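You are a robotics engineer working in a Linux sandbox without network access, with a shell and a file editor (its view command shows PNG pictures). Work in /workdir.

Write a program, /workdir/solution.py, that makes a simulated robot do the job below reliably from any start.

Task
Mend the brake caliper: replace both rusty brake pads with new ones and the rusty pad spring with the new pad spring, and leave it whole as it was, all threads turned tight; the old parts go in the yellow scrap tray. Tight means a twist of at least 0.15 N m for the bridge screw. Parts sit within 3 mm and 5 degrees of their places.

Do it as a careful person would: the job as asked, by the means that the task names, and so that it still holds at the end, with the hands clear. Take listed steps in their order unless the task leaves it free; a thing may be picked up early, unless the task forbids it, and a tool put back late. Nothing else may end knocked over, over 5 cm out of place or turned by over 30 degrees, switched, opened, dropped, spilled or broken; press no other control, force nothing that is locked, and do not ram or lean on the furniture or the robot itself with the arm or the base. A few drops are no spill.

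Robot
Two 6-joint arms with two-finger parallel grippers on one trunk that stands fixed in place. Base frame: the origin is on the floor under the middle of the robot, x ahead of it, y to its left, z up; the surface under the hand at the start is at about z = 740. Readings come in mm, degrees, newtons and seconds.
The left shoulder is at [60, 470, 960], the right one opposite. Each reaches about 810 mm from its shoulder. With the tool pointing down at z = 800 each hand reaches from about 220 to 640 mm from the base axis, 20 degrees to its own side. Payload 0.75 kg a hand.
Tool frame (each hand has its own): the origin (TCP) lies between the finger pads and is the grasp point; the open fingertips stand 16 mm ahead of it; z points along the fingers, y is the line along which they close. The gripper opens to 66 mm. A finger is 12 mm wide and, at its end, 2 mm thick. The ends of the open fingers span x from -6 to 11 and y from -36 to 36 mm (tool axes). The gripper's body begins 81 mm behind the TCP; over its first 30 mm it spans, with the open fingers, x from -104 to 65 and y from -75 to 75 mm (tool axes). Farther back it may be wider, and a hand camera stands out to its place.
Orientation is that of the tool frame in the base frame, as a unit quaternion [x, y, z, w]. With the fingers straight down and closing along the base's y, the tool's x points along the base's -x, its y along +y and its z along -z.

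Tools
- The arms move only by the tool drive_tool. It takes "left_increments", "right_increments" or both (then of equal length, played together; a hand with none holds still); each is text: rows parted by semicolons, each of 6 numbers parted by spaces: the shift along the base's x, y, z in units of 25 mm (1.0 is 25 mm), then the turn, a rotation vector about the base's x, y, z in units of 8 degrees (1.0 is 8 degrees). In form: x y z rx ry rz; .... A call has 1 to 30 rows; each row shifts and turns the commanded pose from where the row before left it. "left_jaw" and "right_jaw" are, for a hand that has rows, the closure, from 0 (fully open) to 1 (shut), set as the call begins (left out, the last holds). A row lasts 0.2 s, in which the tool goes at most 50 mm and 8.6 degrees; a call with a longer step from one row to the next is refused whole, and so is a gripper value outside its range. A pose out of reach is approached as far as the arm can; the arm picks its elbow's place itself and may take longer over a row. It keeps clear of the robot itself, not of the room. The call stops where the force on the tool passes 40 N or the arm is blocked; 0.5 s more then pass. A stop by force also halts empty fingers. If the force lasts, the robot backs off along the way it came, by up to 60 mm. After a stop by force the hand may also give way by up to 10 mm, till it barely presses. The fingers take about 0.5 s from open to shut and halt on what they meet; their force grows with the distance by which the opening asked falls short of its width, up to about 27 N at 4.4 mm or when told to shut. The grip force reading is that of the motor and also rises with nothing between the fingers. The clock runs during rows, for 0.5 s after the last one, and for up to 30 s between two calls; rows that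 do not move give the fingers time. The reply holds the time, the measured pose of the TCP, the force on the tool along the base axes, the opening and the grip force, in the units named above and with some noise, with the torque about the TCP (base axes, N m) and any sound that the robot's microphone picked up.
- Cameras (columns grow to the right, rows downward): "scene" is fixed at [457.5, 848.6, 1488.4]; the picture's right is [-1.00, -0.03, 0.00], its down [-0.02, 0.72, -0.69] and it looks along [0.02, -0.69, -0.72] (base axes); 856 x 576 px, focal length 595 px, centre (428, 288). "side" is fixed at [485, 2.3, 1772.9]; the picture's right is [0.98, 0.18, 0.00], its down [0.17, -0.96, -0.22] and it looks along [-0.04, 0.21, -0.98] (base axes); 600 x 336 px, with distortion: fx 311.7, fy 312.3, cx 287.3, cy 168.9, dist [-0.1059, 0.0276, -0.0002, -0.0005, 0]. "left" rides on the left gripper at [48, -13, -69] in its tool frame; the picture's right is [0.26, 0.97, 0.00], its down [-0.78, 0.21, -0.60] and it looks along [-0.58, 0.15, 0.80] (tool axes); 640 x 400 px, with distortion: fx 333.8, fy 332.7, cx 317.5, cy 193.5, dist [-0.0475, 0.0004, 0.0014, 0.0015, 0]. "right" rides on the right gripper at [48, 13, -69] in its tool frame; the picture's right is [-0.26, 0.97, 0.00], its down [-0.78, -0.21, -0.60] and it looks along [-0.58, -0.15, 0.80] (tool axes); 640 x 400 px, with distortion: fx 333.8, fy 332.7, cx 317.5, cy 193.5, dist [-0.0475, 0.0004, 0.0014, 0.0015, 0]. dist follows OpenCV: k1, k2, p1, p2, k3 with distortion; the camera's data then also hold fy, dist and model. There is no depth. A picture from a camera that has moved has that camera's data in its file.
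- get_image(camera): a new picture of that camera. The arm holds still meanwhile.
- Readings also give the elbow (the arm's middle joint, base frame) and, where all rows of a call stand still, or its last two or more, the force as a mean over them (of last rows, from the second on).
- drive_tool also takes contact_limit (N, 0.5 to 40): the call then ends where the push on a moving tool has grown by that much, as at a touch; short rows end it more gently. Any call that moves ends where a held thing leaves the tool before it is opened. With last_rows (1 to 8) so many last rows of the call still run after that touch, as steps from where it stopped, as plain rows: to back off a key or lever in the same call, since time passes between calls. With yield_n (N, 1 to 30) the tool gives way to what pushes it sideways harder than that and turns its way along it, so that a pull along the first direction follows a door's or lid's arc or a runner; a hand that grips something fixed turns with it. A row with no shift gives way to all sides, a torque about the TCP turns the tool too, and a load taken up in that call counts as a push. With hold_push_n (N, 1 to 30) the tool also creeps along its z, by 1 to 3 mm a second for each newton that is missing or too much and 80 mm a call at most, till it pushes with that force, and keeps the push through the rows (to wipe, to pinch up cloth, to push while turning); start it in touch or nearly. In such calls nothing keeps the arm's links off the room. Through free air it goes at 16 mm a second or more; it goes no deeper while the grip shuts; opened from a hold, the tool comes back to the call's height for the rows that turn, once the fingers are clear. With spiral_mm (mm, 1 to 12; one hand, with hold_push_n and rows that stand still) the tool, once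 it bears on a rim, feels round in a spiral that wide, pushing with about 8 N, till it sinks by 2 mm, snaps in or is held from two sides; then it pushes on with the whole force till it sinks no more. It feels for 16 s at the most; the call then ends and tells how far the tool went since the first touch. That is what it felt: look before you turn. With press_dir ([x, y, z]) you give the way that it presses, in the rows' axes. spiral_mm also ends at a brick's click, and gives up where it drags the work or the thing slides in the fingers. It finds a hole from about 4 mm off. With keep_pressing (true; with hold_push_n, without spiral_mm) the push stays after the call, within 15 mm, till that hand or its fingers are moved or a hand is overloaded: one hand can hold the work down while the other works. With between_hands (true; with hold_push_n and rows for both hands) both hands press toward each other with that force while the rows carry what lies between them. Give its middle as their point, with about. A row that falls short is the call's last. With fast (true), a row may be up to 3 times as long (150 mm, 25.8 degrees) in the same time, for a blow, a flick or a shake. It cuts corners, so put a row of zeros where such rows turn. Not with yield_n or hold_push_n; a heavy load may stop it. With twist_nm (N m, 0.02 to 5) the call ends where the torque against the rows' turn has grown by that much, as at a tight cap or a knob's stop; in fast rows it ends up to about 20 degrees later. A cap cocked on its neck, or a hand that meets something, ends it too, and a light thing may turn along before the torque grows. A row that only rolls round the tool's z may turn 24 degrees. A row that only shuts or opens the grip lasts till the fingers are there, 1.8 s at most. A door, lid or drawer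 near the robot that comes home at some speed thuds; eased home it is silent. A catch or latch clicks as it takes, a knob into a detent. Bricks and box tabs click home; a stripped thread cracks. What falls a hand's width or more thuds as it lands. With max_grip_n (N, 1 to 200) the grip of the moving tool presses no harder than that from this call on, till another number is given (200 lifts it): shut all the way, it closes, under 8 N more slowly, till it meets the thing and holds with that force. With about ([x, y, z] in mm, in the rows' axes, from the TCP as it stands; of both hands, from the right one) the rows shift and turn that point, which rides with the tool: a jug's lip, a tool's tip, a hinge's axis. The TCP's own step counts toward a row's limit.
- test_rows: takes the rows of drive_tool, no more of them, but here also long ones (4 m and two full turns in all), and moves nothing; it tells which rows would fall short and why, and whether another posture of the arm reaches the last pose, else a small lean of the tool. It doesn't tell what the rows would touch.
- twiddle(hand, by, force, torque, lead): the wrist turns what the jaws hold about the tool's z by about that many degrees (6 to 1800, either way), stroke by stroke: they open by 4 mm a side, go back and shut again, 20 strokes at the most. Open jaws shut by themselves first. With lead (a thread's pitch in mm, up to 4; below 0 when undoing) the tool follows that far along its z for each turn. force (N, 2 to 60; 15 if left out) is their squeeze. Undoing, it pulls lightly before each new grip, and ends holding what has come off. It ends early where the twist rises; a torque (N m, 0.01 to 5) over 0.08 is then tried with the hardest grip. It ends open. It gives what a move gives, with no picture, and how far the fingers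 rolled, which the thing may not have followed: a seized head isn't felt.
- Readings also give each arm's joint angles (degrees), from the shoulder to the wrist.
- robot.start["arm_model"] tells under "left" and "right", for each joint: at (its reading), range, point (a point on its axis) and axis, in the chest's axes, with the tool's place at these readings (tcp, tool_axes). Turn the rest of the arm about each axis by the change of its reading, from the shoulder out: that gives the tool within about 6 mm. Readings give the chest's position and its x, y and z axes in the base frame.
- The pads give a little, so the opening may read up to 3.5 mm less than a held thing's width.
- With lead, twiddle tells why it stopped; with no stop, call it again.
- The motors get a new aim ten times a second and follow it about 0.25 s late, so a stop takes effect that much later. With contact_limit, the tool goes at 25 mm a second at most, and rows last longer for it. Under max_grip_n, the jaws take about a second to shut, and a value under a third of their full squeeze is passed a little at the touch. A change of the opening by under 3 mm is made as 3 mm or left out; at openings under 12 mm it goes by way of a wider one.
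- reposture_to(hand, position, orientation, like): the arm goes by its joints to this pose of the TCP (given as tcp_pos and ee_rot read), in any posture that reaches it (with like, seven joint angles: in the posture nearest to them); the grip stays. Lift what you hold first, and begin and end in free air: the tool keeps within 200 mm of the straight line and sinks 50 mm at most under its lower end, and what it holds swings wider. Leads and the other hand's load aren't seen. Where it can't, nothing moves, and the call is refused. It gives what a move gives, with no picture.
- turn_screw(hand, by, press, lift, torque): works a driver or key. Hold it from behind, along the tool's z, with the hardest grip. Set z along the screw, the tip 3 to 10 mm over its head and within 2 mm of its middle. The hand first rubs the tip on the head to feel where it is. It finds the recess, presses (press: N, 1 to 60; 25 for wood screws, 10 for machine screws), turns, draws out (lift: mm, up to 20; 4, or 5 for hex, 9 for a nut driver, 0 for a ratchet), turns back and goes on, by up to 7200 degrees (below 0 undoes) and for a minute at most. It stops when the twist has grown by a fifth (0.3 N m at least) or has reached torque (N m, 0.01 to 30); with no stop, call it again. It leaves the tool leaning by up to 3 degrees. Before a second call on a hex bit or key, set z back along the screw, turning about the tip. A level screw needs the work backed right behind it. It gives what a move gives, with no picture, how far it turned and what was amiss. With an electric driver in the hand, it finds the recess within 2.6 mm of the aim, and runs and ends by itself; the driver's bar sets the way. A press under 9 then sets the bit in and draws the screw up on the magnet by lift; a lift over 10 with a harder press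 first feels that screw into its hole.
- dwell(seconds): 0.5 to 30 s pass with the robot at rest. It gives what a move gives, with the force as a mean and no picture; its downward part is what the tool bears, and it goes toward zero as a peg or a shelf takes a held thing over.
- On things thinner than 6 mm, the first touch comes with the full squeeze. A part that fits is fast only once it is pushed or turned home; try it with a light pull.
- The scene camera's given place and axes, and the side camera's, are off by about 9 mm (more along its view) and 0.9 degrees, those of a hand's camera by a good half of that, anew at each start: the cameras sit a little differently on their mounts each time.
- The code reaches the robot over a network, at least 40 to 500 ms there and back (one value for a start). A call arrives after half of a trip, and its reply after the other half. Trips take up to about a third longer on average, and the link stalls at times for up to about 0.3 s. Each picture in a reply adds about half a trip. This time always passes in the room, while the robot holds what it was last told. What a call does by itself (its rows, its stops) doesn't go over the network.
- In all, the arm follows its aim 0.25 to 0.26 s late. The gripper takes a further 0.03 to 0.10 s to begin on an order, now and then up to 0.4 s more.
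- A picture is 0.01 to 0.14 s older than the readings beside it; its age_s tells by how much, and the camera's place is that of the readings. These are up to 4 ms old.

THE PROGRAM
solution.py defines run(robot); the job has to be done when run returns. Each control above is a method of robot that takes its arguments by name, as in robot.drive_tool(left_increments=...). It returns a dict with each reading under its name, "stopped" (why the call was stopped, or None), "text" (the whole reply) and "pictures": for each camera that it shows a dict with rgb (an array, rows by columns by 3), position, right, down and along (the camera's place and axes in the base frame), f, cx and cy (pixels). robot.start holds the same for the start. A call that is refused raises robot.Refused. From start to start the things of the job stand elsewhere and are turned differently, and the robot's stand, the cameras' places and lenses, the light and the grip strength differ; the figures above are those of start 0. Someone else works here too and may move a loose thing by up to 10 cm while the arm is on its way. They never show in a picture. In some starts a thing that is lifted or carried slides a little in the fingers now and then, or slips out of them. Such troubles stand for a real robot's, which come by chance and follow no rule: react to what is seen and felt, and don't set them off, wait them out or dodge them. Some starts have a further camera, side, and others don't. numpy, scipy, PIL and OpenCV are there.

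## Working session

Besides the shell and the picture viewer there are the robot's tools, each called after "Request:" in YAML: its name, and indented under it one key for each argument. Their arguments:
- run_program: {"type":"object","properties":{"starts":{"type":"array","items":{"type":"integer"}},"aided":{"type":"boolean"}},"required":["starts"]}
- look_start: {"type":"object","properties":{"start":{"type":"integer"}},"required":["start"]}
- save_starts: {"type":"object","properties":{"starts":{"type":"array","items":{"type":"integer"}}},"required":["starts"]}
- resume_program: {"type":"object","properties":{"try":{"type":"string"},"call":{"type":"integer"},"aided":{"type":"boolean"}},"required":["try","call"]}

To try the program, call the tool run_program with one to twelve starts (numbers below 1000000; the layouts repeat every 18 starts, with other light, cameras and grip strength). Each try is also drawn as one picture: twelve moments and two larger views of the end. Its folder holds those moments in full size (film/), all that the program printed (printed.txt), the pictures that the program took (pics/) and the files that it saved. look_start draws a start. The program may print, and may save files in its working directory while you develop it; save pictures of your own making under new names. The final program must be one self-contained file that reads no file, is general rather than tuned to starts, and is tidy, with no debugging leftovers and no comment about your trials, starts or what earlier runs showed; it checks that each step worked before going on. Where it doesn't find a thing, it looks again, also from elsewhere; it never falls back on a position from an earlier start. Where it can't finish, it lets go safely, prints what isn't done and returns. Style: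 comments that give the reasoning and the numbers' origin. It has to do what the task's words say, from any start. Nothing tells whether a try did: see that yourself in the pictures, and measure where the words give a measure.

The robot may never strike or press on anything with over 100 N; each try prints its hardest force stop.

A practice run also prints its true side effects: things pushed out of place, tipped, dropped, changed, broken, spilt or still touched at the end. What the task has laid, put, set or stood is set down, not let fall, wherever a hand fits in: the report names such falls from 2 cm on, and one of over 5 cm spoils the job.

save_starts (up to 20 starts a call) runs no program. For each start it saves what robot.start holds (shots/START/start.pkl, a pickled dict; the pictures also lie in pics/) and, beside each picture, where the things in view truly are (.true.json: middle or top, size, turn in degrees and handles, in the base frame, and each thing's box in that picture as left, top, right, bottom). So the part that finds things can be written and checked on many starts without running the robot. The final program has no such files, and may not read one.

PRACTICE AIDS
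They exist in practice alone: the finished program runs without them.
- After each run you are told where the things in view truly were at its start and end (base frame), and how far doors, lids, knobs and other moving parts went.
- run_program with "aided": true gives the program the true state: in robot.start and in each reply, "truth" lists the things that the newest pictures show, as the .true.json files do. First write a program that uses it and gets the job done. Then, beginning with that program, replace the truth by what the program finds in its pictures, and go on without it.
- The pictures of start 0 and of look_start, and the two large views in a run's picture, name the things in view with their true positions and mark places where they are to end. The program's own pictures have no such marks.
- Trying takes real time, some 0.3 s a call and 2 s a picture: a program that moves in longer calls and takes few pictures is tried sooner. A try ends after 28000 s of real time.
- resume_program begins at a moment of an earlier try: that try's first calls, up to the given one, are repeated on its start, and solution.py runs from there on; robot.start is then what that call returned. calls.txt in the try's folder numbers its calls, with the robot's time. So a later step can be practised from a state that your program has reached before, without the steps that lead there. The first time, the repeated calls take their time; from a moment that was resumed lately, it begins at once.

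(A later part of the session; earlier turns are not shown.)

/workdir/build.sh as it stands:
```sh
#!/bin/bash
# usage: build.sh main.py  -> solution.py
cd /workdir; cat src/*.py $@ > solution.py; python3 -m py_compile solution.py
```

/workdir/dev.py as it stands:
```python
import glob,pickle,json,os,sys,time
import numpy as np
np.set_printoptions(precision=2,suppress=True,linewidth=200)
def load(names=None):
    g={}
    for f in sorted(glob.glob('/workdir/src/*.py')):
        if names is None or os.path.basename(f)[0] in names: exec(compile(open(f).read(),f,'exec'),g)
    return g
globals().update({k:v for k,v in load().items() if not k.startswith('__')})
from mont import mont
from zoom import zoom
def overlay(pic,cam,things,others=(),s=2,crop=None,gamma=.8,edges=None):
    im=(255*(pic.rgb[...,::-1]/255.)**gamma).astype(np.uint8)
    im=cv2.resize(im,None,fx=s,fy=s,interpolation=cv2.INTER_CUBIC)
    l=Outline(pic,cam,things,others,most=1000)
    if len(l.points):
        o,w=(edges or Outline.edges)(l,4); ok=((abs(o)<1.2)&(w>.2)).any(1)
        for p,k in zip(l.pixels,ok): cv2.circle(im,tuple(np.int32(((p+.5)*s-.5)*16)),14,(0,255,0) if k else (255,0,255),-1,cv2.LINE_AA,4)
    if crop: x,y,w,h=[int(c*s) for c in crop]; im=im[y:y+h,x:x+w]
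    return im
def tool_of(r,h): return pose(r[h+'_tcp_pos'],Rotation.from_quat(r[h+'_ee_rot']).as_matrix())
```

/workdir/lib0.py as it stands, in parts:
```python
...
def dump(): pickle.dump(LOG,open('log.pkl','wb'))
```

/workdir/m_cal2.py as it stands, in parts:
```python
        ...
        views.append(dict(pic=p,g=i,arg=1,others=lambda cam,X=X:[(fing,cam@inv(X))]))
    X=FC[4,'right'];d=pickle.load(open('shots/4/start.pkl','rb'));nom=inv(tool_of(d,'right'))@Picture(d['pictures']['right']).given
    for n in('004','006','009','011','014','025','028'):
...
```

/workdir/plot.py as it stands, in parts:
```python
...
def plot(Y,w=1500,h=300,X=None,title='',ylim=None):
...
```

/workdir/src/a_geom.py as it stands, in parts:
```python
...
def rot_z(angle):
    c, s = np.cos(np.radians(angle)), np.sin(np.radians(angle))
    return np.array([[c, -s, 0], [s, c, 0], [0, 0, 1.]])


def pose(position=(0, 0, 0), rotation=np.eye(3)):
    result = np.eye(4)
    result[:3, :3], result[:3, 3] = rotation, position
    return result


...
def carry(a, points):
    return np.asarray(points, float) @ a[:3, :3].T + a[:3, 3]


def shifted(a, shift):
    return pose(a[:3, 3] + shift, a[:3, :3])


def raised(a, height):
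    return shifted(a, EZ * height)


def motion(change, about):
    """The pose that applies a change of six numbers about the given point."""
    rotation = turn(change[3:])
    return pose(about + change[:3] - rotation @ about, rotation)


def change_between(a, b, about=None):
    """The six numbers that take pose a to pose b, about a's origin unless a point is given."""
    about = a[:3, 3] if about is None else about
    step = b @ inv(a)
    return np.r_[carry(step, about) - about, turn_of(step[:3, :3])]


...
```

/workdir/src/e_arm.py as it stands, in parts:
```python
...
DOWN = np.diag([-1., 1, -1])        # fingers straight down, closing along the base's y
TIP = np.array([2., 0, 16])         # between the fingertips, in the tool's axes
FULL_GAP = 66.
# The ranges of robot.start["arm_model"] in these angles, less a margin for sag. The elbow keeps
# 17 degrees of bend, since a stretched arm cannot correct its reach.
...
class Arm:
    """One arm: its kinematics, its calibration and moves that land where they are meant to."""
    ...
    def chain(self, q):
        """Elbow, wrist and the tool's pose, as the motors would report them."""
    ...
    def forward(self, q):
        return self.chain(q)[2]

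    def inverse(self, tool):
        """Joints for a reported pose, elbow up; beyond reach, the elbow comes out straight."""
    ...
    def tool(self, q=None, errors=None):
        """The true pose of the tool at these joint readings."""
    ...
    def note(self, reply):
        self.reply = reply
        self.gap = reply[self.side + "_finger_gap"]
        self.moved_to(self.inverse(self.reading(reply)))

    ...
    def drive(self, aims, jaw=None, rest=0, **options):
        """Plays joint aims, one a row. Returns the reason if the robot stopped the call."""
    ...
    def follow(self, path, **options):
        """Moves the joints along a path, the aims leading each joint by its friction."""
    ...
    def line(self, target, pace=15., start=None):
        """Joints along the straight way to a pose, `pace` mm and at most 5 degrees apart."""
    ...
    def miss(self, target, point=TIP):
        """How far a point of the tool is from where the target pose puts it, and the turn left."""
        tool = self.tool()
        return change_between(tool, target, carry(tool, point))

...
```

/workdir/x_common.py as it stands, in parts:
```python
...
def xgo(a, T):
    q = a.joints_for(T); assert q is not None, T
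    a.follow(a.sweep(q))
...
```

View /workdir/start0/pics/000_scene.png

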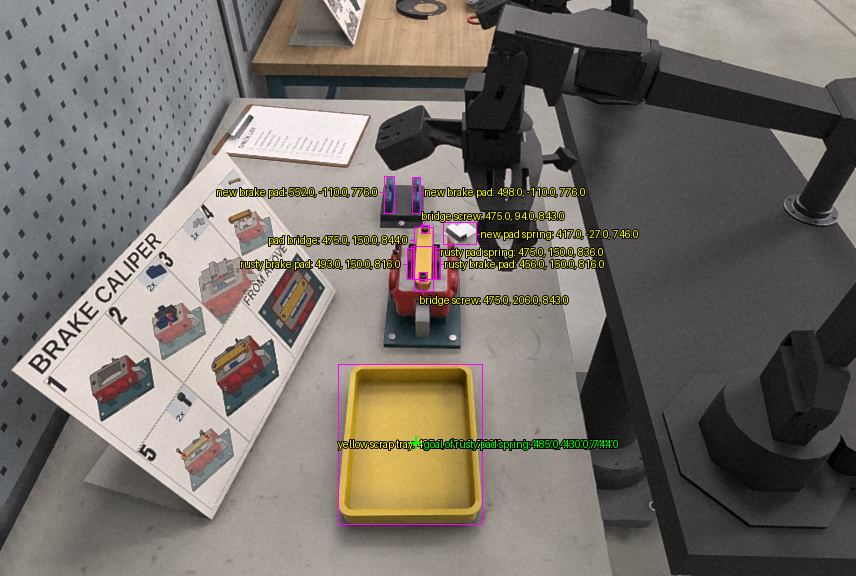

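```bash
cd /workdir && ls runs runs/005* && cat plot.py mont.py zoom.py && sed -n 1,20p runs/005*/calls.txt && cat meas.py
```

```text
runs:
002_start4
003_start0
004_start0
005_start4

runs/005_start4:
calls.txt
film
film.png
log.pkl
pics
printed.txt
solution.py
import cv2,numpy as np
COL=[(0,0,220),(0,150,0),(220,0,0),(0,160,200),(200,0,200),(160,160,0),(0,0,0)]
def plot(Y,w=1500,h=300,X=None,title='',ylim=None):
    Y=np.array(Y,float);Y=Y.reshape(len(Y),-1);im=np.full((h,w,3),255,np.uint8);X=np.arange(len(Y)) if X is None else np.array(X,float)
    lo,hi=ylim or (np.nanmin(Y),np.nanmax(Y));hi+=1e-6
    fy=lambda y:h-10-(y-lo)/(hi-lo)*(h-20);fx=lambda x:40+(x-X.min())/(np.ptp(X)+1e-9)*(w-50)
    st=10**np.floor(np.log10((hi-lo)/3));st*=2 if (hi-lo)/st>14 else 1
    for y in np.arange(np.ceil(lo/st)*st,hi,st): cv2.line(im,(40,int(fy(y))),(w,int(fy(y))),(225,)*3);cv2.putText(im,'%.3g'%round(y,6),(0,int(fy(y))+4),0,.35,(0,0,0))
    for k in range(Y.shape[1]):
        P=np.c_[fx(X),fy(Y[:,k])].astype(np.int32);cv2.polylines(im,[P],False,COL[k%7],1,cv2.LINE_AA)
        for p in P: cv2.circle(im,tuple(p),2,COL[k%7],-1)
    cv2.putText(im,title,(50,14),0,.5,(0,0,0));return im
import sys,cv2,numpy as np
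def mont(ims,cols,w,labels=None):
    out=[]
    for i,im in enumerate(ims):
        if isinstance(im,str): im=cv2.imread(im)
        s=w/im.shape[1]; im=cv2.resize(im,(w,int(round(im.shape[0]*s))),interpolation=cv2.INTER_AREA if s<1 else cv2.INTER_CUBIC)
        if labels: cv2.putText(im,str(labels[i]),(4,16),0,0.55,(0,255,255),2)
        out.append(im)
    h=max(o.shape[0] for o in out)
    out=[np.pad(o,((0,h-o.shape[0]),(0,0),(0,0))) for o in out]
    while len(out)%cols: out.append(np.zeros_like(out[0]))
    return np.vstack([np.hstack(out[i:i+cols]) for i in range(0,len(out),cols)])
if __name__=='__main__':
    o=sys.argv[1];cols=int(sys.argv[2]);w=int(sys.argv[3]);fs=sys.argv[4:]
    cv2.imwrite(o,mont(fs,cols,w,[f.split('/')[-1][:-4] if not f.startswith('shots') else f.split('/')[1] for f in fs]))
import cv2,numpy as np
def zoom(im,x,y,w,h,s,gamma=1,grid=20):
    if isinstance(im,str): im=cv2.imread(im)
    c=im[y:y+h,x:x+w]
    c=(255*(c/255.)**gamma).astype(np.uint8)
    c=cv2.resize(c,None,fx=s,fy=s,interpolation=cv2.INTER_CUBIC)
    if grid:
        for u in range((x//grid+1)*grid,x+w,grid):
            X=int((u-x+.5)*s);cv2.line(c,(X,0),(X,6),(0,255,255),1);cv2.putText(c,str(u),(X-12,18),0,.35,(0,255,255),1)
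            for v in range((y//grid+1)*grid,y+h,grid): cv2.circle(c,(X,int((v-y+.5)*s)),1,(0,255,255),-1)
        for v in range((y//grid+1)*grid,y+h,grid):
            Y=int((v-y+.5)*s);cv2.putText(c,str(v),(2,Y+4),0,.35,(0,255,255),1)
    return c
1 5.1 s drive_tool
2 6.7 s drive_tool
3 8.3 s drive_tool
4 9.8 s drive_tool
5 11.3 s drive_tool
6 12.5 s drive_tool
7 13.6 s drive_tool
8 14.7 s drive_tool
9 15.8 s drive_tool
10 16.9 s drive_tool
11 18.1 s drive_tool
12 19.3 s drive_tool
13 20.4 s drive_tool
14 21.5 s drive_tool
15 22.7 s drive_tool
16 24.0 s drive_tool
17 25.1 s drive_tool
18 26.3 s drive_tool
19 27.5 s drive_tool
20 28.6 s drive_tool
from dev import *
def sdist(pts_cam,flat):
    q=pts_cam[:,:2]/np.maximum(pts_cam[:,2:],5)
    h=q[cv2.convexHull(q.astype(np.float32),returnPoints=False).ravel()]
    e=np.roll(h,-1,0)-h;k=norm(e,axis=1)>1e-7;h=h[k];e=e[k];n=unit(e[:,::-1]*(1,-1))
    if (n[0]@(h.mean(0)-h[0]))>0: n=-n
    return ((flat[:,None]-h)*n).sum(2).max(1)
def shape_of(m): return Shape([Solid(*x) for x in m])
def refine(fn,P,free,views,cams,prior,iters=(8,5,3,3,2),psig=3.,edges=None,verbose=True):
    """views: dict(pic,g,arg,others); cams: group->camera pose in model frame; prior: group->(pose,cov,about)"""
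    P=dict(P);P0=dict(P);gs=list(cams);nf=len(free)
    for reach in iters:
        H=np.zeros((nf+6*len(gs),)*2);b=np.zeros(len(H));res=[]
        cache={}
        for v in views:
            key=repr(v['arg']);pic=v['pic'];cam=cams[v['g']]
            if key not in cache:
                m=fn(P,v['arg']);cache[key]=(m,shape_of(m),[fn({**P,k:P[k]+.02},v['arg']) for k in free])
            m,sh,ms=cache[key]
            l=Outline(pic,cam,[(sh,np.eye(4))],v['others'](cam) if 'others' in v else (),most=700)
            if len(l.points)<5: continue
            o,w=(edges or Outline.edges)(l,reach);w=w*np.exp(-.5*(o/reach)**2);j=w.argmax(1);i=np.arange(len(j));ok=w[i,j]>.2
            flat=pic.rays(l.pixels+o[i,j][:,None]*l.normals)[ok,:2];f0=pic.rays(l.pixels)[ok,:2];inn=l.inner[ok]
            if ok.sum()<5: continue
            V=inv(cam)
            D=np.array([abs(sdist(carry(V,x[0]),f0))+(inn!=x[1])+(len(x)>2 and x[2]==0) for x in m]);own=D.argmin(0)
            def R(mm,c):
                r=np.zeros(len(own));V=inv(c)
                for s in set(own): r[own==s]=sdist(carry(V,mm[s][0]),flat[own==s])
                return r*pic.focal[0]
            r=R(m,cam);ab=prior[v['g']][2]
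            J=np.array([(R(x,cam)-r)/.02 for x in ms]+[(R(m,motion(.01*e,ab)@cam)-r)/.01 for e in np.eye(6)]).T
            W=1/(1+(r/(.25*reach))**2)**2/(8*.3)*l.trust[ok];idx=np.r_[np.arange(nf),nf+6*gs.index(v['g'])+np.arange(6)]
            H[np.ix_(idx,idx)]+=J.T@(W[:,None]*J);b[idx]-=J.T@(W*r);res.append(r);v['res']=(ok.mean(),np.median(abs(r)),ok.sum())
        for k,g in enumerate(gs):
            s=slice(nf+6*k,nf+6*k+6);S=np.linalg.inv(prior[g][1]);H[s,s]+=S;b[s]-=S@change_between(prior[g][0],cams[g],prior[g][2])
        for k,n in enumerate(free): H[k,k]+=1/psig**2;b[k]-=(P[n]-P0[n])/psig**2
        C=np.linalg.inv(H);d=C@b
        for k,n in enumerate(free): P[n]+=d[k]
        for k,g in enumerate(gs): cams[g]=motion(d[nf+6*k:nf+6*k+6],prior[g][2])@cams[g]
        if verbose: print('reach',reach,'n',sum(map(len,res)),'med',np.median(abs(np.concatenate(res))).round(3))
    if verbose: print(' '.join(f'{n}={P[n]:.2f}({C[k,k]**.5:.2f})' for k,n in enumerate(free)))
    return P
```

```bash
cd /workdir && cat > an4.py <<'E'
from dev import *
from plot import plot
L=pickle.load(open('runs/005_start4/log.pkl','rb'))
A=np.array([l[2] for l in L]);Q=np.array([l[3] for l in L]);T=np.array([l[1] for l in L])
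ims=[plot(np.c_[A[:,j]-A[0,j],Q[:,j]-Q[3,j]],h=190,title='j%d aim red, got green; off0 %.2f'%(j,Q[3,j]-A[3,j])) for j in range(6)]
cv2.imwrite('v/a.png',np.vstack(ims))
print(A[0],Q[0])
E
python3 an4.py
```

```text
[-39.99  53.66  41.54  -0.1   85.03   0.01] [-39.79  53.41  42.17  -0.82  85.34  -0.1 ]
```

View /workdir/v/a.png

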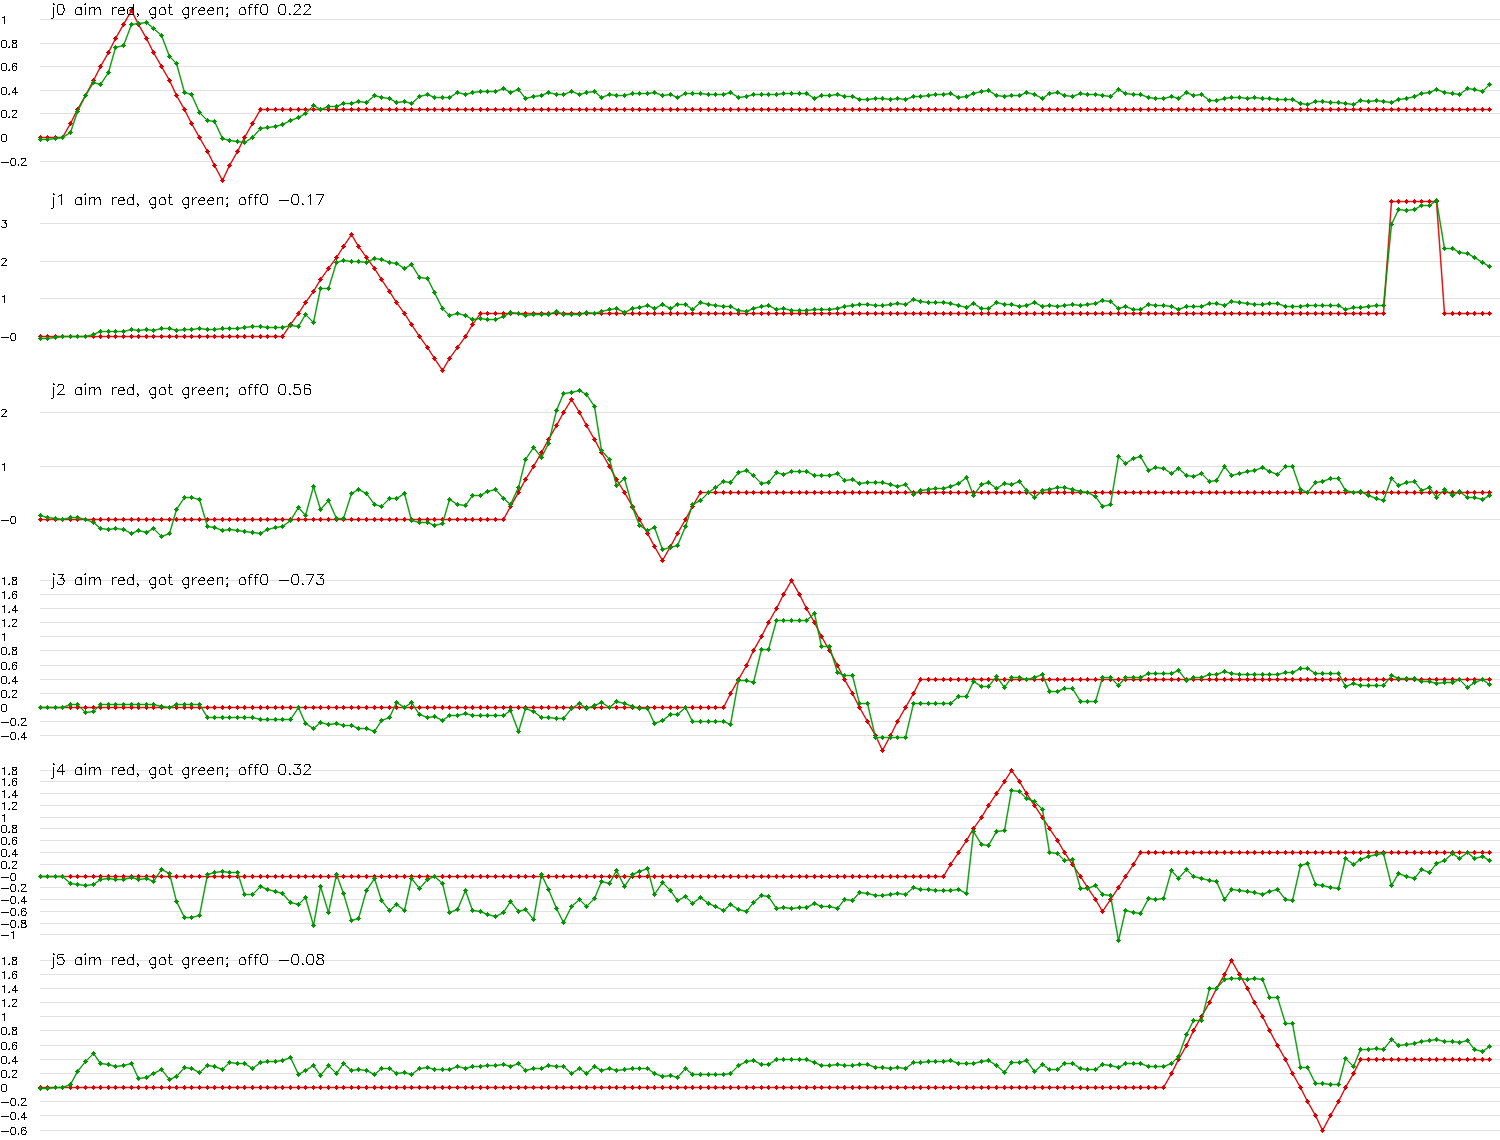

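```bash
cd /workdir && cat > an4.py <<'E'
from dev import *
from plot import plot
class R: start=pickle.load(open('shots/4/start.pkl','rb'))
a=Arm(R,'left')
L=pickle.load(open('runs/005_start4/log.pkl','rb'))
A=np.array([l[2] for l in L]);Q=np.array([l[3] for l in L]);T=np.array([l[1] for l in L])
P0=a.forward(A[0]); rot=rot_z(40)
def c(q):
    d=change_between(P0,a.forward(q)); return np.r_[rot@d[:3],rot@d[3:]]
CA=np.array([c(q) for q in A]);CQ=np.array([c(q) for q in Q])
n=['radial','tang','z','rot rad','rot tang']
ims=[plot(np.c_[CA[:,j],CQ[:,j]],h=220,title=n[j],ylim=(-12,12) if j<3 else None) for j in range(3)]
F=np.array([rot@np.array(l[4]) for l in L])
ims.append(plot(F,h=250,title='force'))
cv2.imwrite('v/a.png',np.vstack(ims))
E
python3 an4.py
```

```text
(no output)
```

View /workdir/v/a.png

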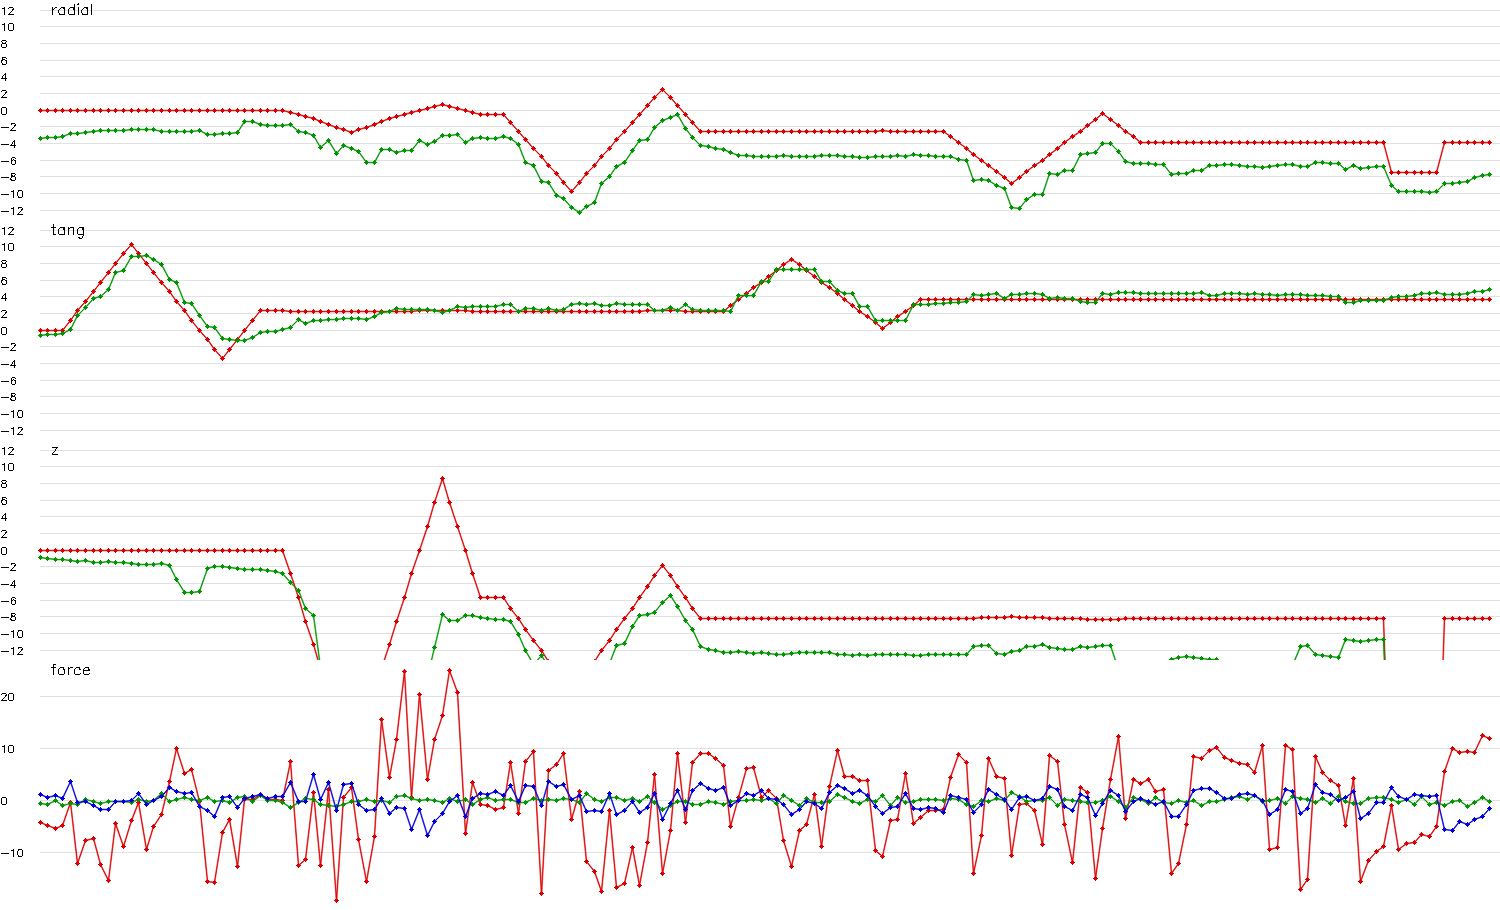

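```bash
cd /workdir && cat > x3.py <<'E'
def run(robot):
    global FRICTION
    F0 = FRICTION.copy()
    a = Arm(robot, 'left'); L = []; rng = np.random.default_rng(1)
    def cart(T, g, rot=0):
        m = a.miss(T); P = a.forward(a.aim)
        a.drive([a.inverse(motion(np.r_[g * m[:3], rot * m[3:]], carry(P, TIP)) @ P)])
    def lead(T, f, rot):
        global FRICTION
        FRICTION = F0 * f
        m = a.miss(T); P = a.tool()
        a.follow(a.line(motion(np.r_[m[:3], rot * m[3:]], carry(P, TIP)) @ P))
        FRICTION = F0
    S = dict(c1=lambda T: cart(T, 1), c6=lambda T: cart(T, .6), c1r=lambda T: cart(T, 1, .5), l5=lambda T: lead(T, .5, 0), l10=lambda T: lead(T, 1, 0), l5r=lambda T: lead(T, .5, 1), l3r=lambda T: lead(T, .25, .5))
    for base in (pose((475, 100, 930), rot_z(-40) @ DOWN), pose((470, 350, 930), DOWN)):
        xgo(a, base)
        for rep in range(4):
            for name, s in S.items():
                T = shifted(base, rng.uniform(-15, 15, 3))
                a.follow(a.line(raised(T, 25))); a.follow(a.line(T, 6)); ms = [a.miss(T)]
                for k in range(5):
                    s(T); ms.append(a.miss(T))
                T = raised(T, -6); a.follow(a.line(raised(a.tool(), -6), 2)); ms.append(a.miss(T))
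                L.append((name, ms))
    pickle.dump(L, open('log.pkl', 'wb'))
E
./build.sh x_common.py x3.py
```

```text
(no output)
```

Request:
run_program:
  starts: [4,0]
  aided: true

```text
start 4: the program crashed; ended at 16 s after 9 calls; force stops 0; side effects: none; picture: runs/006_start4/film.png
truly, at the start (base frame, mm): new brake pad middle [498.0, -210.0, 776.0], turned -90.0 degrees; new brake pad middle [552.0, -210.0, 776.0], turned -90.0 degrees; new pad spring middle [430.0, -100.0, 746.0], turned 155.0 degrees; pad bridge middle [475.0, 50.0, 844.0], turned -90.0 degrees; bridge screw middle [475.0, 106.0, 843.0], turned -90.0 degrees; bridge screw middle [475.0, -6.0, 843.0], turned -90.0 degrees; rusty brake pad middle [456.0, 50.0, 816.0], turned -90.0 degrees; rusty brake pad middle [494.0, 50.0, 816.0], turned 90.0 degrees; rusty pad spring middle [475.0, 50.0, 836.0], turned -90.0 degrees; scrap top [485.0, 330.0, 744.0], turned -88.0 degrees; green t-handle hex key middle [320.0, -264.0, 800.0], turned -180.0 degrees; yellow scrap tray middle [485.0, 330.0, 760.0], turned -88.0 degrees
truly, at the end (base frame, mm): new brake pad middle [498.0, -210.0, 776.0], turned -90.0 degrees; new brake pad middle [552.0, -210.0, 776.0], turned -90.0 degrees; new pad spring middle [430.0, -100.0, 746.0], turned 155.0 degrees; pad bridge middle [475.0, 50.0, 844.0], turned -90.0 degrees; bridge screw middle [475.0, 106.0, 843.0], turned -90.0 degrees; bridge screw middle [475.0, -6.0, 843.0], turned -90.0 degrees; rusty brake pad middle [456.0, 50.0, 816.0], turned -90.0 degrees; rusty brake pad middle [494.0, 50.0, 816.0], turned 90.0 degrees; rusty pad spring middle [475.0, 50.0, 836.0], turned -90.0 degrees; scrap top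 [485.0, 330.0, 744.0], turned -88.0 degrees; green t-handle hex key middle [320.0, -264.0, 800.0], turned -180.0 degrees; yellow scrap tray middle [485.0, 330.0, 760.0], turned -88.0 degrees; caliper leaflet middle [756.0, 80.0, 873.0], turned -87.0 degrees
Traceback (most recent call last):
  File "solution.py", line 804, in run
    a.follow(a.line(raised(T, 25))); a.follow(a.line(T, 6)); ms = [a.miss(T)]
             ~~~~~~^^^^^^^^^^^^^^^
  File "solution.py", line 625, in line
    raise Trouble("the %s arm cannot reach %s" % (self.side, target[:3, 3].round()))
<run_path>.Trouble: the left arm cannot reach [488.  94. 953.]

start 0: the program crashed; ended at 14 s after 9 calls; force stops 0; side effects: none; picture: runs/006_start0/film.png
truly, at the start (base frame, mm): new brake pad middle [498.0, -110.0, 776.0], turned -90.0 degrees; new brake pad middle [552.0, -110.0, 776.0], turned -90.0 degrees; new pad spring middle [417.0, -27.0, 746.0], turned 41.0 degrees; pad bridge middle [475.0, 150.0, 844.0], turned -90.0 degrees; bridge screw middle [475.0, 206.0, 843.0], turned -90.0 degrees; bridge screw middle [475.0, 94.0, 843.0], turned -90.0 degrees; rusty brake pad middle [456.0, 150.0, 816.0], turned -90.0 degrees; rusty brake pad middle [493.0, 150.0, 816.0], turned 90.0 degrees; rusty pad spring middle [475.0, 150.0, 836.0], turned -90.0 degrees; scrap top [485.0, 430.0, 744.0], turned -88.0 degrees; green t-handle hex key middle [320.0, -164.0, 800.0], turned -180.0 degrees; yellow scrap tray middle [485.0, 430.0, 760.0], turned -88.0 degrees
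truly, at the end (base frame, mm): new brake pad middle [498.0, -110.0, 776.0], turned -90.0 degrees; new brake pad middle [552.0, -110.0, 776.0], turned -90.0 degrees; new pad spring middle [417.0, -27.0, 746.0], turned 41.0 degrees; pad bridge middle [475.0, 150.0, 844.0], turned -90.0 degrees; bridge screw middle [475.0, 206.0, 843.0], turned -90.0 degrees; bridge screw middle [475.0, 94.0, 843.0], turned -90.0 degrees; rusty brake pad middle [456.0, 150.0, 816.0], turned -90.0 degrees; rusty brake pad middle [493.0, 150.0, 816.0], turned 90.0 degrees; rusty pad spring middle [475.0, 150.0, 836.0], turned -90.0 degrees; scrap top [485.0, 430.0, 744.0], turned -88.0 degrees; green t-handle hex key middle [320.0, -164.0, 800.0], turned -180.0 degrees; yellow scrap tray middle [485.0, 430.0, 760.0], turned -88.0 degrees; caliper leaflet middle [774.0, 314.0, 873.0], turned -104.0 degrees
Traceback (most recent call last):
  File "solution.py", line 804, in run
    a.follow(a.line(raised(T, 25))); a.follow(a.line(T, 6)); ms = [a.miss(T)]
             ~~~~~~^^^^^^^^^^^^^^^
  File "solution.py", line 625, in line
    raise Trouble("the %s arm cannot reach %s" % (self.side, target[:3, 3].round()))
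<run_path>.Trouble: the left arm cannot reach [488.  94. 953.]
```

```bash
cd /workdir && sed -i 's/pose((475, 100, 930), rot_z(-40) @ DOWN)/pose((455, 130, 905), rot_z(-40) @ DOWN)/' x3.py && sed -i 's/pose((455, 130, 905)/pose((385, 70, 880)/' x3.py && ./build.sh x_common.py x3.py
```

```text
(no output)
```

Request:
run_program:
  starts: [5,11]
  aided: true

```text
start 5: the program ran to its end; ended at 503 s after 450 calls; force stops 0; side effects: none; picture: runs/007_start5/film.png
truly, at the start (base frame, mm): new brake pad middle [498.0, -310.0, 776.0], turned -90.0 degrees; new brake pad middle [552.0, -310.0, 776.0], turned -90.0 degrees; new pad spring middle [435.0, -272.0, 746.0], turned 76.0 degrees; pad bridge middle [475.0, -50.0, 844.0], turned -90.0 degrees; bridge screw middle [475.0, 6.0, 843.0], turned -90.0 degrees; bridge screw middle [475.0, -106.0, 843.0], turned -90.0 degrees; rusty brake pad middle [456.0, -50.0, 816.0], turned -90.0 degrees; rusty brake pad middle [494.0, -50.0, 816.0], turned 90.0 degrees; rusty pad spring middle [475.0, -50.0, 836.0], turned -90.0 degrees; scrap top [485.0, 230.0, 744.0], turned -88.0 degrees; green t-handle hex key middle [320.0, -364.0, 800.0], turned -180.0 degrees; yellow scrap tray middle [485.0, 230.0, 760.0], turned -88.0 degrees
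truly, at the end (base frame, mm): new brake pad middle [498.0, -310.0, 776.0], turned -90.0 degrees; new brake pad middle [552.0, -310.0, 776.0], turned -90.0 degrees; new pad spring middle [435.0, -272.0, 746.0], turned 76.0 degrees; pad bridge middle [475.0, -50.0, 844.0], turned -90.0 degrees; bridge screw middle [475.0, 6.0, 843.0], turned -90.0 degrees; bridge screw middle [475.0, -106.0, 843.0], turned -90.0 degrees; rusty brake pad middle [456.0, -50.0, 816.0], turned -90.0 degrees; rusty brake pad middle [494.0, -50.0, 816.0], turned 90.0 degrees; rusty pad spring middle [475.0, -50.0, 836.0], turned -90.0 degrees; scrap top [485.0, 230.0, 744.0], turned -88.0 degrees; yellow scrap tray middle [485.0, 230.0, 760.0], turned -88.0 degrees; green t-handle hex key middle [320.0, -364.0, 800.0], turned -180.0 degrees

start 11: the program ran to its end; ended at 456 s after 450 calls; force stops 0; side effects: none; picture: runs/007_start11/film.png
truly, at the start (base frame, mm): new brake pad middle [498.0, -310.0, 776.0], turned -90.0 degrees; new brake pad middle [552.0, -310.0, 776.0], turned -90.0 degrees; new pad spring middle [348.0, -5.0, 746.0], turned 63.0 degrees; pad bridge middle [475.0, -50.0, 844.0], turned -90.0 degrees; bridge screw middle [475.0, 6.0, 843.0], turned -90.0 degrees; bridge screw middle [475.0, -106.0, 843.0], turned -90.0 degrees; rusty brake pad middle [456.0, -50.0, 816.0], turned -90.0 degrees; rusty brake pad middle [494.0, -50.0, 816.0], turned 90.0 degrees; rusty pad spring middle [475.0, -50.0, 836.0], turned -90.0 degrees; scrap top [485.0, 230.0, 744.0], turned -88.0 degrees; green t-handle hex key middle [320.0, -364.0, 800.0], turned -180.0 degrees; yellow scrap tray middle [485.0, 230.0, 760.0], turned -88.0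 degrees
truly, at the end (base frame, mm): new brake pad middle [498.0, -310.0, 776.0], turned -90.0 degrees; new brake pad middle [552.0, -310.0, 776.0], turned -90.0 degrees; new pad spring middle [348.0, -5.0, 746.0], turned 63.0 degrees; pad bridge middle [475.0, -50.0, 844.0], turned -90.0 degrees; bridge screw middle [475.0, 6.0, 843.0], turned -90.0 degrees; bridge screw middle [475.0, -106.0, 843.0], turned -90.0 degrees; rusty brake pad middle [456.0, -50.0, 816.0], turned -90.0 degrees; rusty brake pad middle [494.0, -50.0, 816.0], turned 90.0 degrees; rusty pad spring middle [475.0, -50.0, 836.0], turned -90.0 degrees; scrap top [485.0, 230.0, 744.0], turned -88.0 degrees; yellow scrap tray middle [485.0, 230.0, 760.0], turned -88.0 degrees; green t-handle hex key middle [320.0, -364.0, 800.0], turned -180.0 degrees
```

```bash
cd /workdir && cat > an5.py <<'E'
from dev import *
L=sum([pickle.load(open(f,'rb')) for f in glob.glob('runs/007*/log.pkl')],[])
for n in dict.fromkeys(l[0] for l in L):
    M=np.array([l[1] for l in L if l[0]==n])
    print(n.ljust(4),'lat',np.sqrt((M[:,:,:2]**2).sum(2).mean(0)),'z',np.sqrt((M[:,:,2]**2).mean(0)),'rot',np.sqrt((M[:,:,3:]**2).sum(2).mean(0)))
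E
python3 an5.py
```

```text
c1   lat [1.69 1.81 1.46 1.21 0.8  0.84 1.25] z [2.09 3.05 1.9  1.17 0.61 0.68 2.82] rot [0.43 0.64 0.74 0.83 0.84 0.81 0.98]
c6   lat [1.59 1.48 1.08 1.23 1.48 1.2  1.33] z [1.85 2.41 2.43 2.16 1.81 1.28 1.48] rot [0.39 0.47 0.57 0.68 0.77 0.76 0.85]
c1r  lat [1.18 1.13 1.27 1.41 1.19 1.42 1.61] z [1.3  2.31 2.64 2.08 1.16 1.26 2.29] rot [0.34 0.41 0.52 0.57 0.46 0.38 0.37]
l5   lat [1.91 1.92 1.05 1.01 1.05 1.16 1.89] z [1.71 2.51 2.03 1.11 1.5  1.45 2.75] rot [0.4  0.58 0.67 0.75 0.73 0.79 0.92]
l10  lat [1.59 1.41 0.87 0.82 0.7  0.88 1.31] z [1.49 2.59 0.9  1.03 0.62 1.03 2.46] rot [0.43 0.65 0.72 0.81 0.87 0.96 1.13]
l5r  lat [1.41 0.98 1.21 1.5  1.16 1.21 1.74] z [1.47 2.78 2.29 1.45 0.79 1.03 3.13] rot [0.39 0.31 0.34 0.4  0.33 0.41 0.64]
l3r  lat [1.46 1.45 1.33 1.21 1.09 1.37 2.09] z [2.28 2.41 1.88 1.29 1.84 1.98 4.52] rot [0.48 0.43 0.44 0.38 0.36 0.44 0.7 ]
```

```bash
cd /workdir && cat > an4.py <<'E'
from dev import *
from plot import plot
class R: start=pickle.load(open('shots/4/start.pkl','rb'))
a=Arm(R,'left')
L=pickle.load(open('runs/005_start4/log.pkl','rb'))
A=np.array([l[2] for l in L]);Q=np.array([l[3] for l in L]);T=np.array([l[1] for l in L])
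def J(q):
    P=a.forward(q);return np.array([change_between(P,a.forward(q+.01*e)) for e in np.eye(6)]).T*100*np.r_[[.001*57.3]*3,1,1,1][:,None]
TAU=np.array([-J(l[3]).T@np.r_[l[4],l[5]] for l in L])
ims=[]
for j in range(6):
    d=A[:,j]-Q[:,j]; k=np.polyfit(d,TAU[:,j],1); print(j,k,np.corrcoef(d,TAU[:,j])[0,1])
    ims.append(plot(np.c_[d-d.mean(),TAU[:,j]*[1,1,1,4,4,4][j]],h=190,title='j%d aim-q red, tau green'%j))
cv2.imwrite('v/a.png',np.vstack(ims))
print(json.dumps(R.start['arm_model']['left'])[:900])
E
python3 an4.py
```

```text
0 [0.33 0.08] 0.09275483044618224
1 [0.89 0.04] 0.31708935777459457
2 [-2.25 -1.71] -0.23276886382028777
3 [ 0.15 -0.13] 0.16655015692405964
4 [ 2.74 -0.17] 0.4552397906608883
5 [0.05 0.01] 0.26154479144822657
{"at": [50.59, 9.34, 0.0, 76.0, 0.02, 95.52, 50.35], "range": [[-175.0, 175.0], [-104.0, 70.0], [0.0, 0.0], [2.0, 178.0], [-175.0, 175.0], [-105.0, 126.0], [-175.0, 175.0]], "point": [[60.0, 470.0, -48.0], [60.0, 470.0, 0.0], [60.0, 470.0, 0.0], [128.2, 387.0, 286.4], [254.8, 233.0, 302.6], [318.1, 155.9, 310.7], [317.0, 157.1, 206.0]], "axis": [[0.0, 0.0, -1.0], [0.7726, 0.6349, 0.0], [0.0, 0.0, 0.0], [0.7726, 0.6349, 0.0], [-0.6328, 0.7701, -0.0812], [0.7726, 0.6348, -0.0003], [0.0098, -0.0114, 0.9999]], "slides": [false, false, false, false, false, false, false], "tcp": [316.2, 158.2, 111.0], "tool_axes": [[-1.0, 0.0034, 0.009], [0.0035, 0.9999, 0.0114], [-0.009, 0.0114, -0.9999]]}
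```

View /workdir/v/a.png

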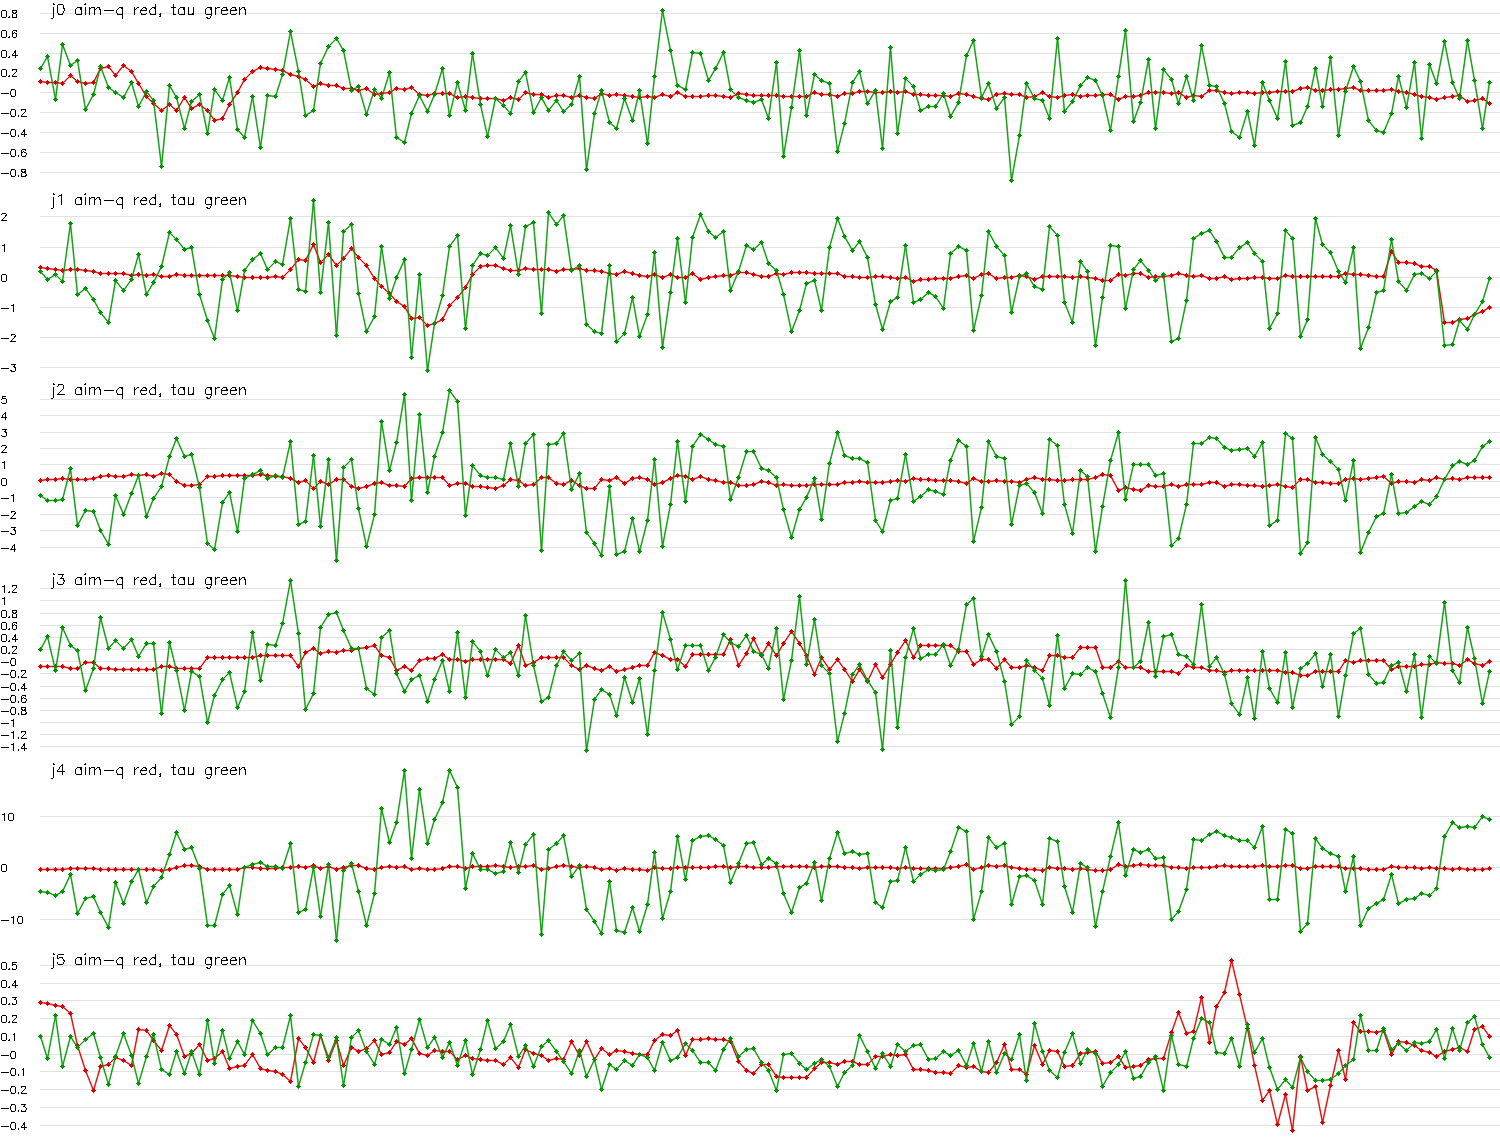

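```bash
cd /workdir && cat > an4.py <<'E'
from dev import *
from plot import plot
class R: start=pickle.load(open('shots/4/start.pkl','rb'))
a=Arm(R,'left')
L=pickle.load(open('runs/005_start4/log.pkl','rb'))
A=np.array([l[2] for l in L]);Q=np.array([l[3] for l in L]);T=np.array([l[1] for l in L])
def J(q):
    P=a.chain(q)[1];return np.array([a.chain(q+.01*e)[1]-P for e in np.eye(6)[:3]]).T*100*.0573
TAU=np.array([-J(l[3]).T@np.r_[l[4]] for l in L])
ims=[]
for j in range(3):
    d=A[:,j]-Q[:,j]; k=np.polyfit(d,TAU[:,j],1); print(j,k,np.corrcoef(d,TAU[:,j])[0,1])
    ims.append(plot(np.c_[d-d.mean(),TAU[:,j],Q[:,j]-Q[0,j]],h=230,title='j%d aim-q red, tau green, q blue'%j,ylim=(-3,3)))
ims.append(plot(np.array([rot_z(40)@l[5] for l in L]),h=200))
cv2.imwrite('v/a.png',np.vstack(ims))
E
python3 an4.py
```

```text
0 [0.32 0.08] 0.08859266080771952
1 [2.75 0.28] 0.8974698142962994
2 [-0.68 -0.49] -0.201766406313341
```

View /workdir/v/a.png

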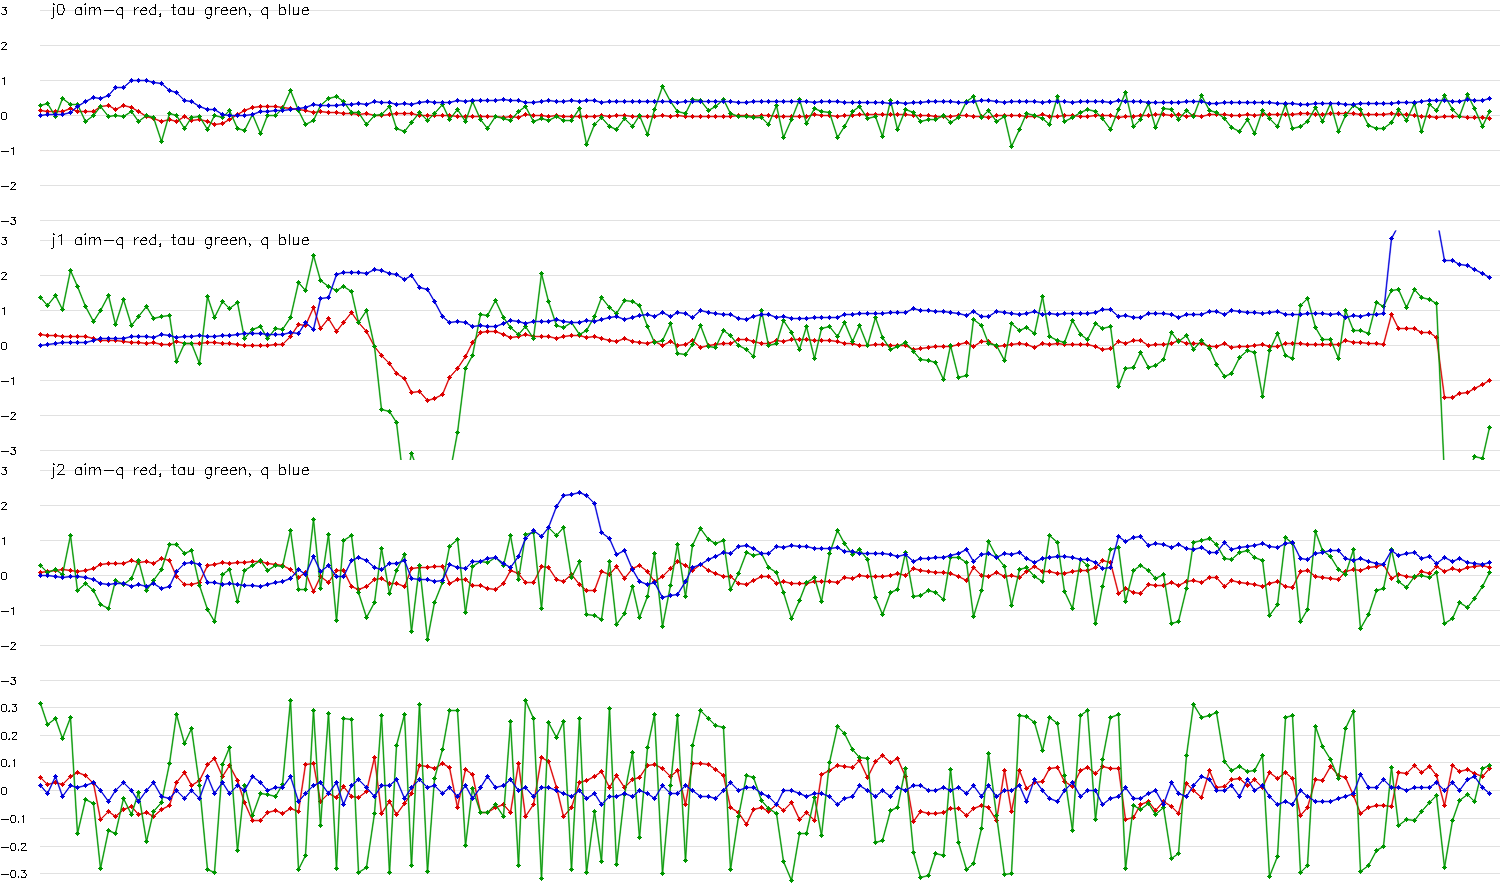

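```bash
cd /workdir && cat > x3.py <<'E'
def run(robot):
    a = Arm(robot, 'left'); L = []
    xgo(a, pose((385, 70, 880), rot_z(-40) @ DOWN))
    def go(tag, rows, **k):
        r = robot.drive_tool(left_increments=';'.join(' '.join('%.6f' % x for x in np.array(w) / (25, 25, 25, 8, 8, 8)) for w in rows), **k); a.note(r)
        L.append((tag, a.joints.copy(), r['left_wrist_force'], r['left_moment'], r['time']))
    Z = [0] * 6
    def v(i, x): w = np.zeros(6); w[i] = x; return w
    for k in range(12): go('still', [Z])
    for k in range(12): go('tiny', [v(0, .002 * (-1) ** k)])
    for k in range(12): go('roll.2', [v(5, .2 * (-1) ** k)])
    for k in range(12): go('roll1', [v(5, 1 * (-1) ** k)])
    for k in range(12): go('roll40', [v(5, 20), v(5, 20), v(5, -20), v(5, -20)])
    for k in range(12): go('z25', [v(2, 25), Z, Z, v(2, -25)])
    for k in range(12): go('z25 slow', [v(2, 25), Z, Z] + [v(2, -2.5)] * 10)
    for k in range(12): go('z25 mid', [v(2, 25), Z, Z] + [v(2, -25 / 4)] * 4 + [Z])
    for k in range(12): go('z25+roll', [v(2, 25), Z, Z] + [v(2, -25 / 4)] * 4 + [v(5, 1), v(5, -1), v(5, 1), v(5, -1)])
    for k in range(12): go('z25 ramp', [v(2, 25) + v(0, .3), Z, Z] + [v(2, -25 / 4)] * 4 + [Z])
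    pickle.dump(L, open('log.pkl', 'wb'))
E
./build.sh x_common.py x3.py; cat > an5.py <<'E'
from dev import *
from plot import plot
class R: start=pickle.load(open('shots/5/start.pkl','rb'))
a=Arm(R,'left')
L=pickle.load(open(sorted(glob.glob('runs/*/log.pkl'))[-1],'rb'))
Q=np.array([l[1] for l in L]);P0=a.forward(Q[0]);r=rot_z(50)
C=np.array([r@change_between(P0,a.forward(q))[:3] for q in Q])
cv2.imwrite('v/a.png',np.vstack([plot(C,title='rad tan z'),plot((Q-Q[0])[:,:5],title='joints'),plot([r@l[3] for l in L],h=150)]))
E
```

```text
(no output)
```

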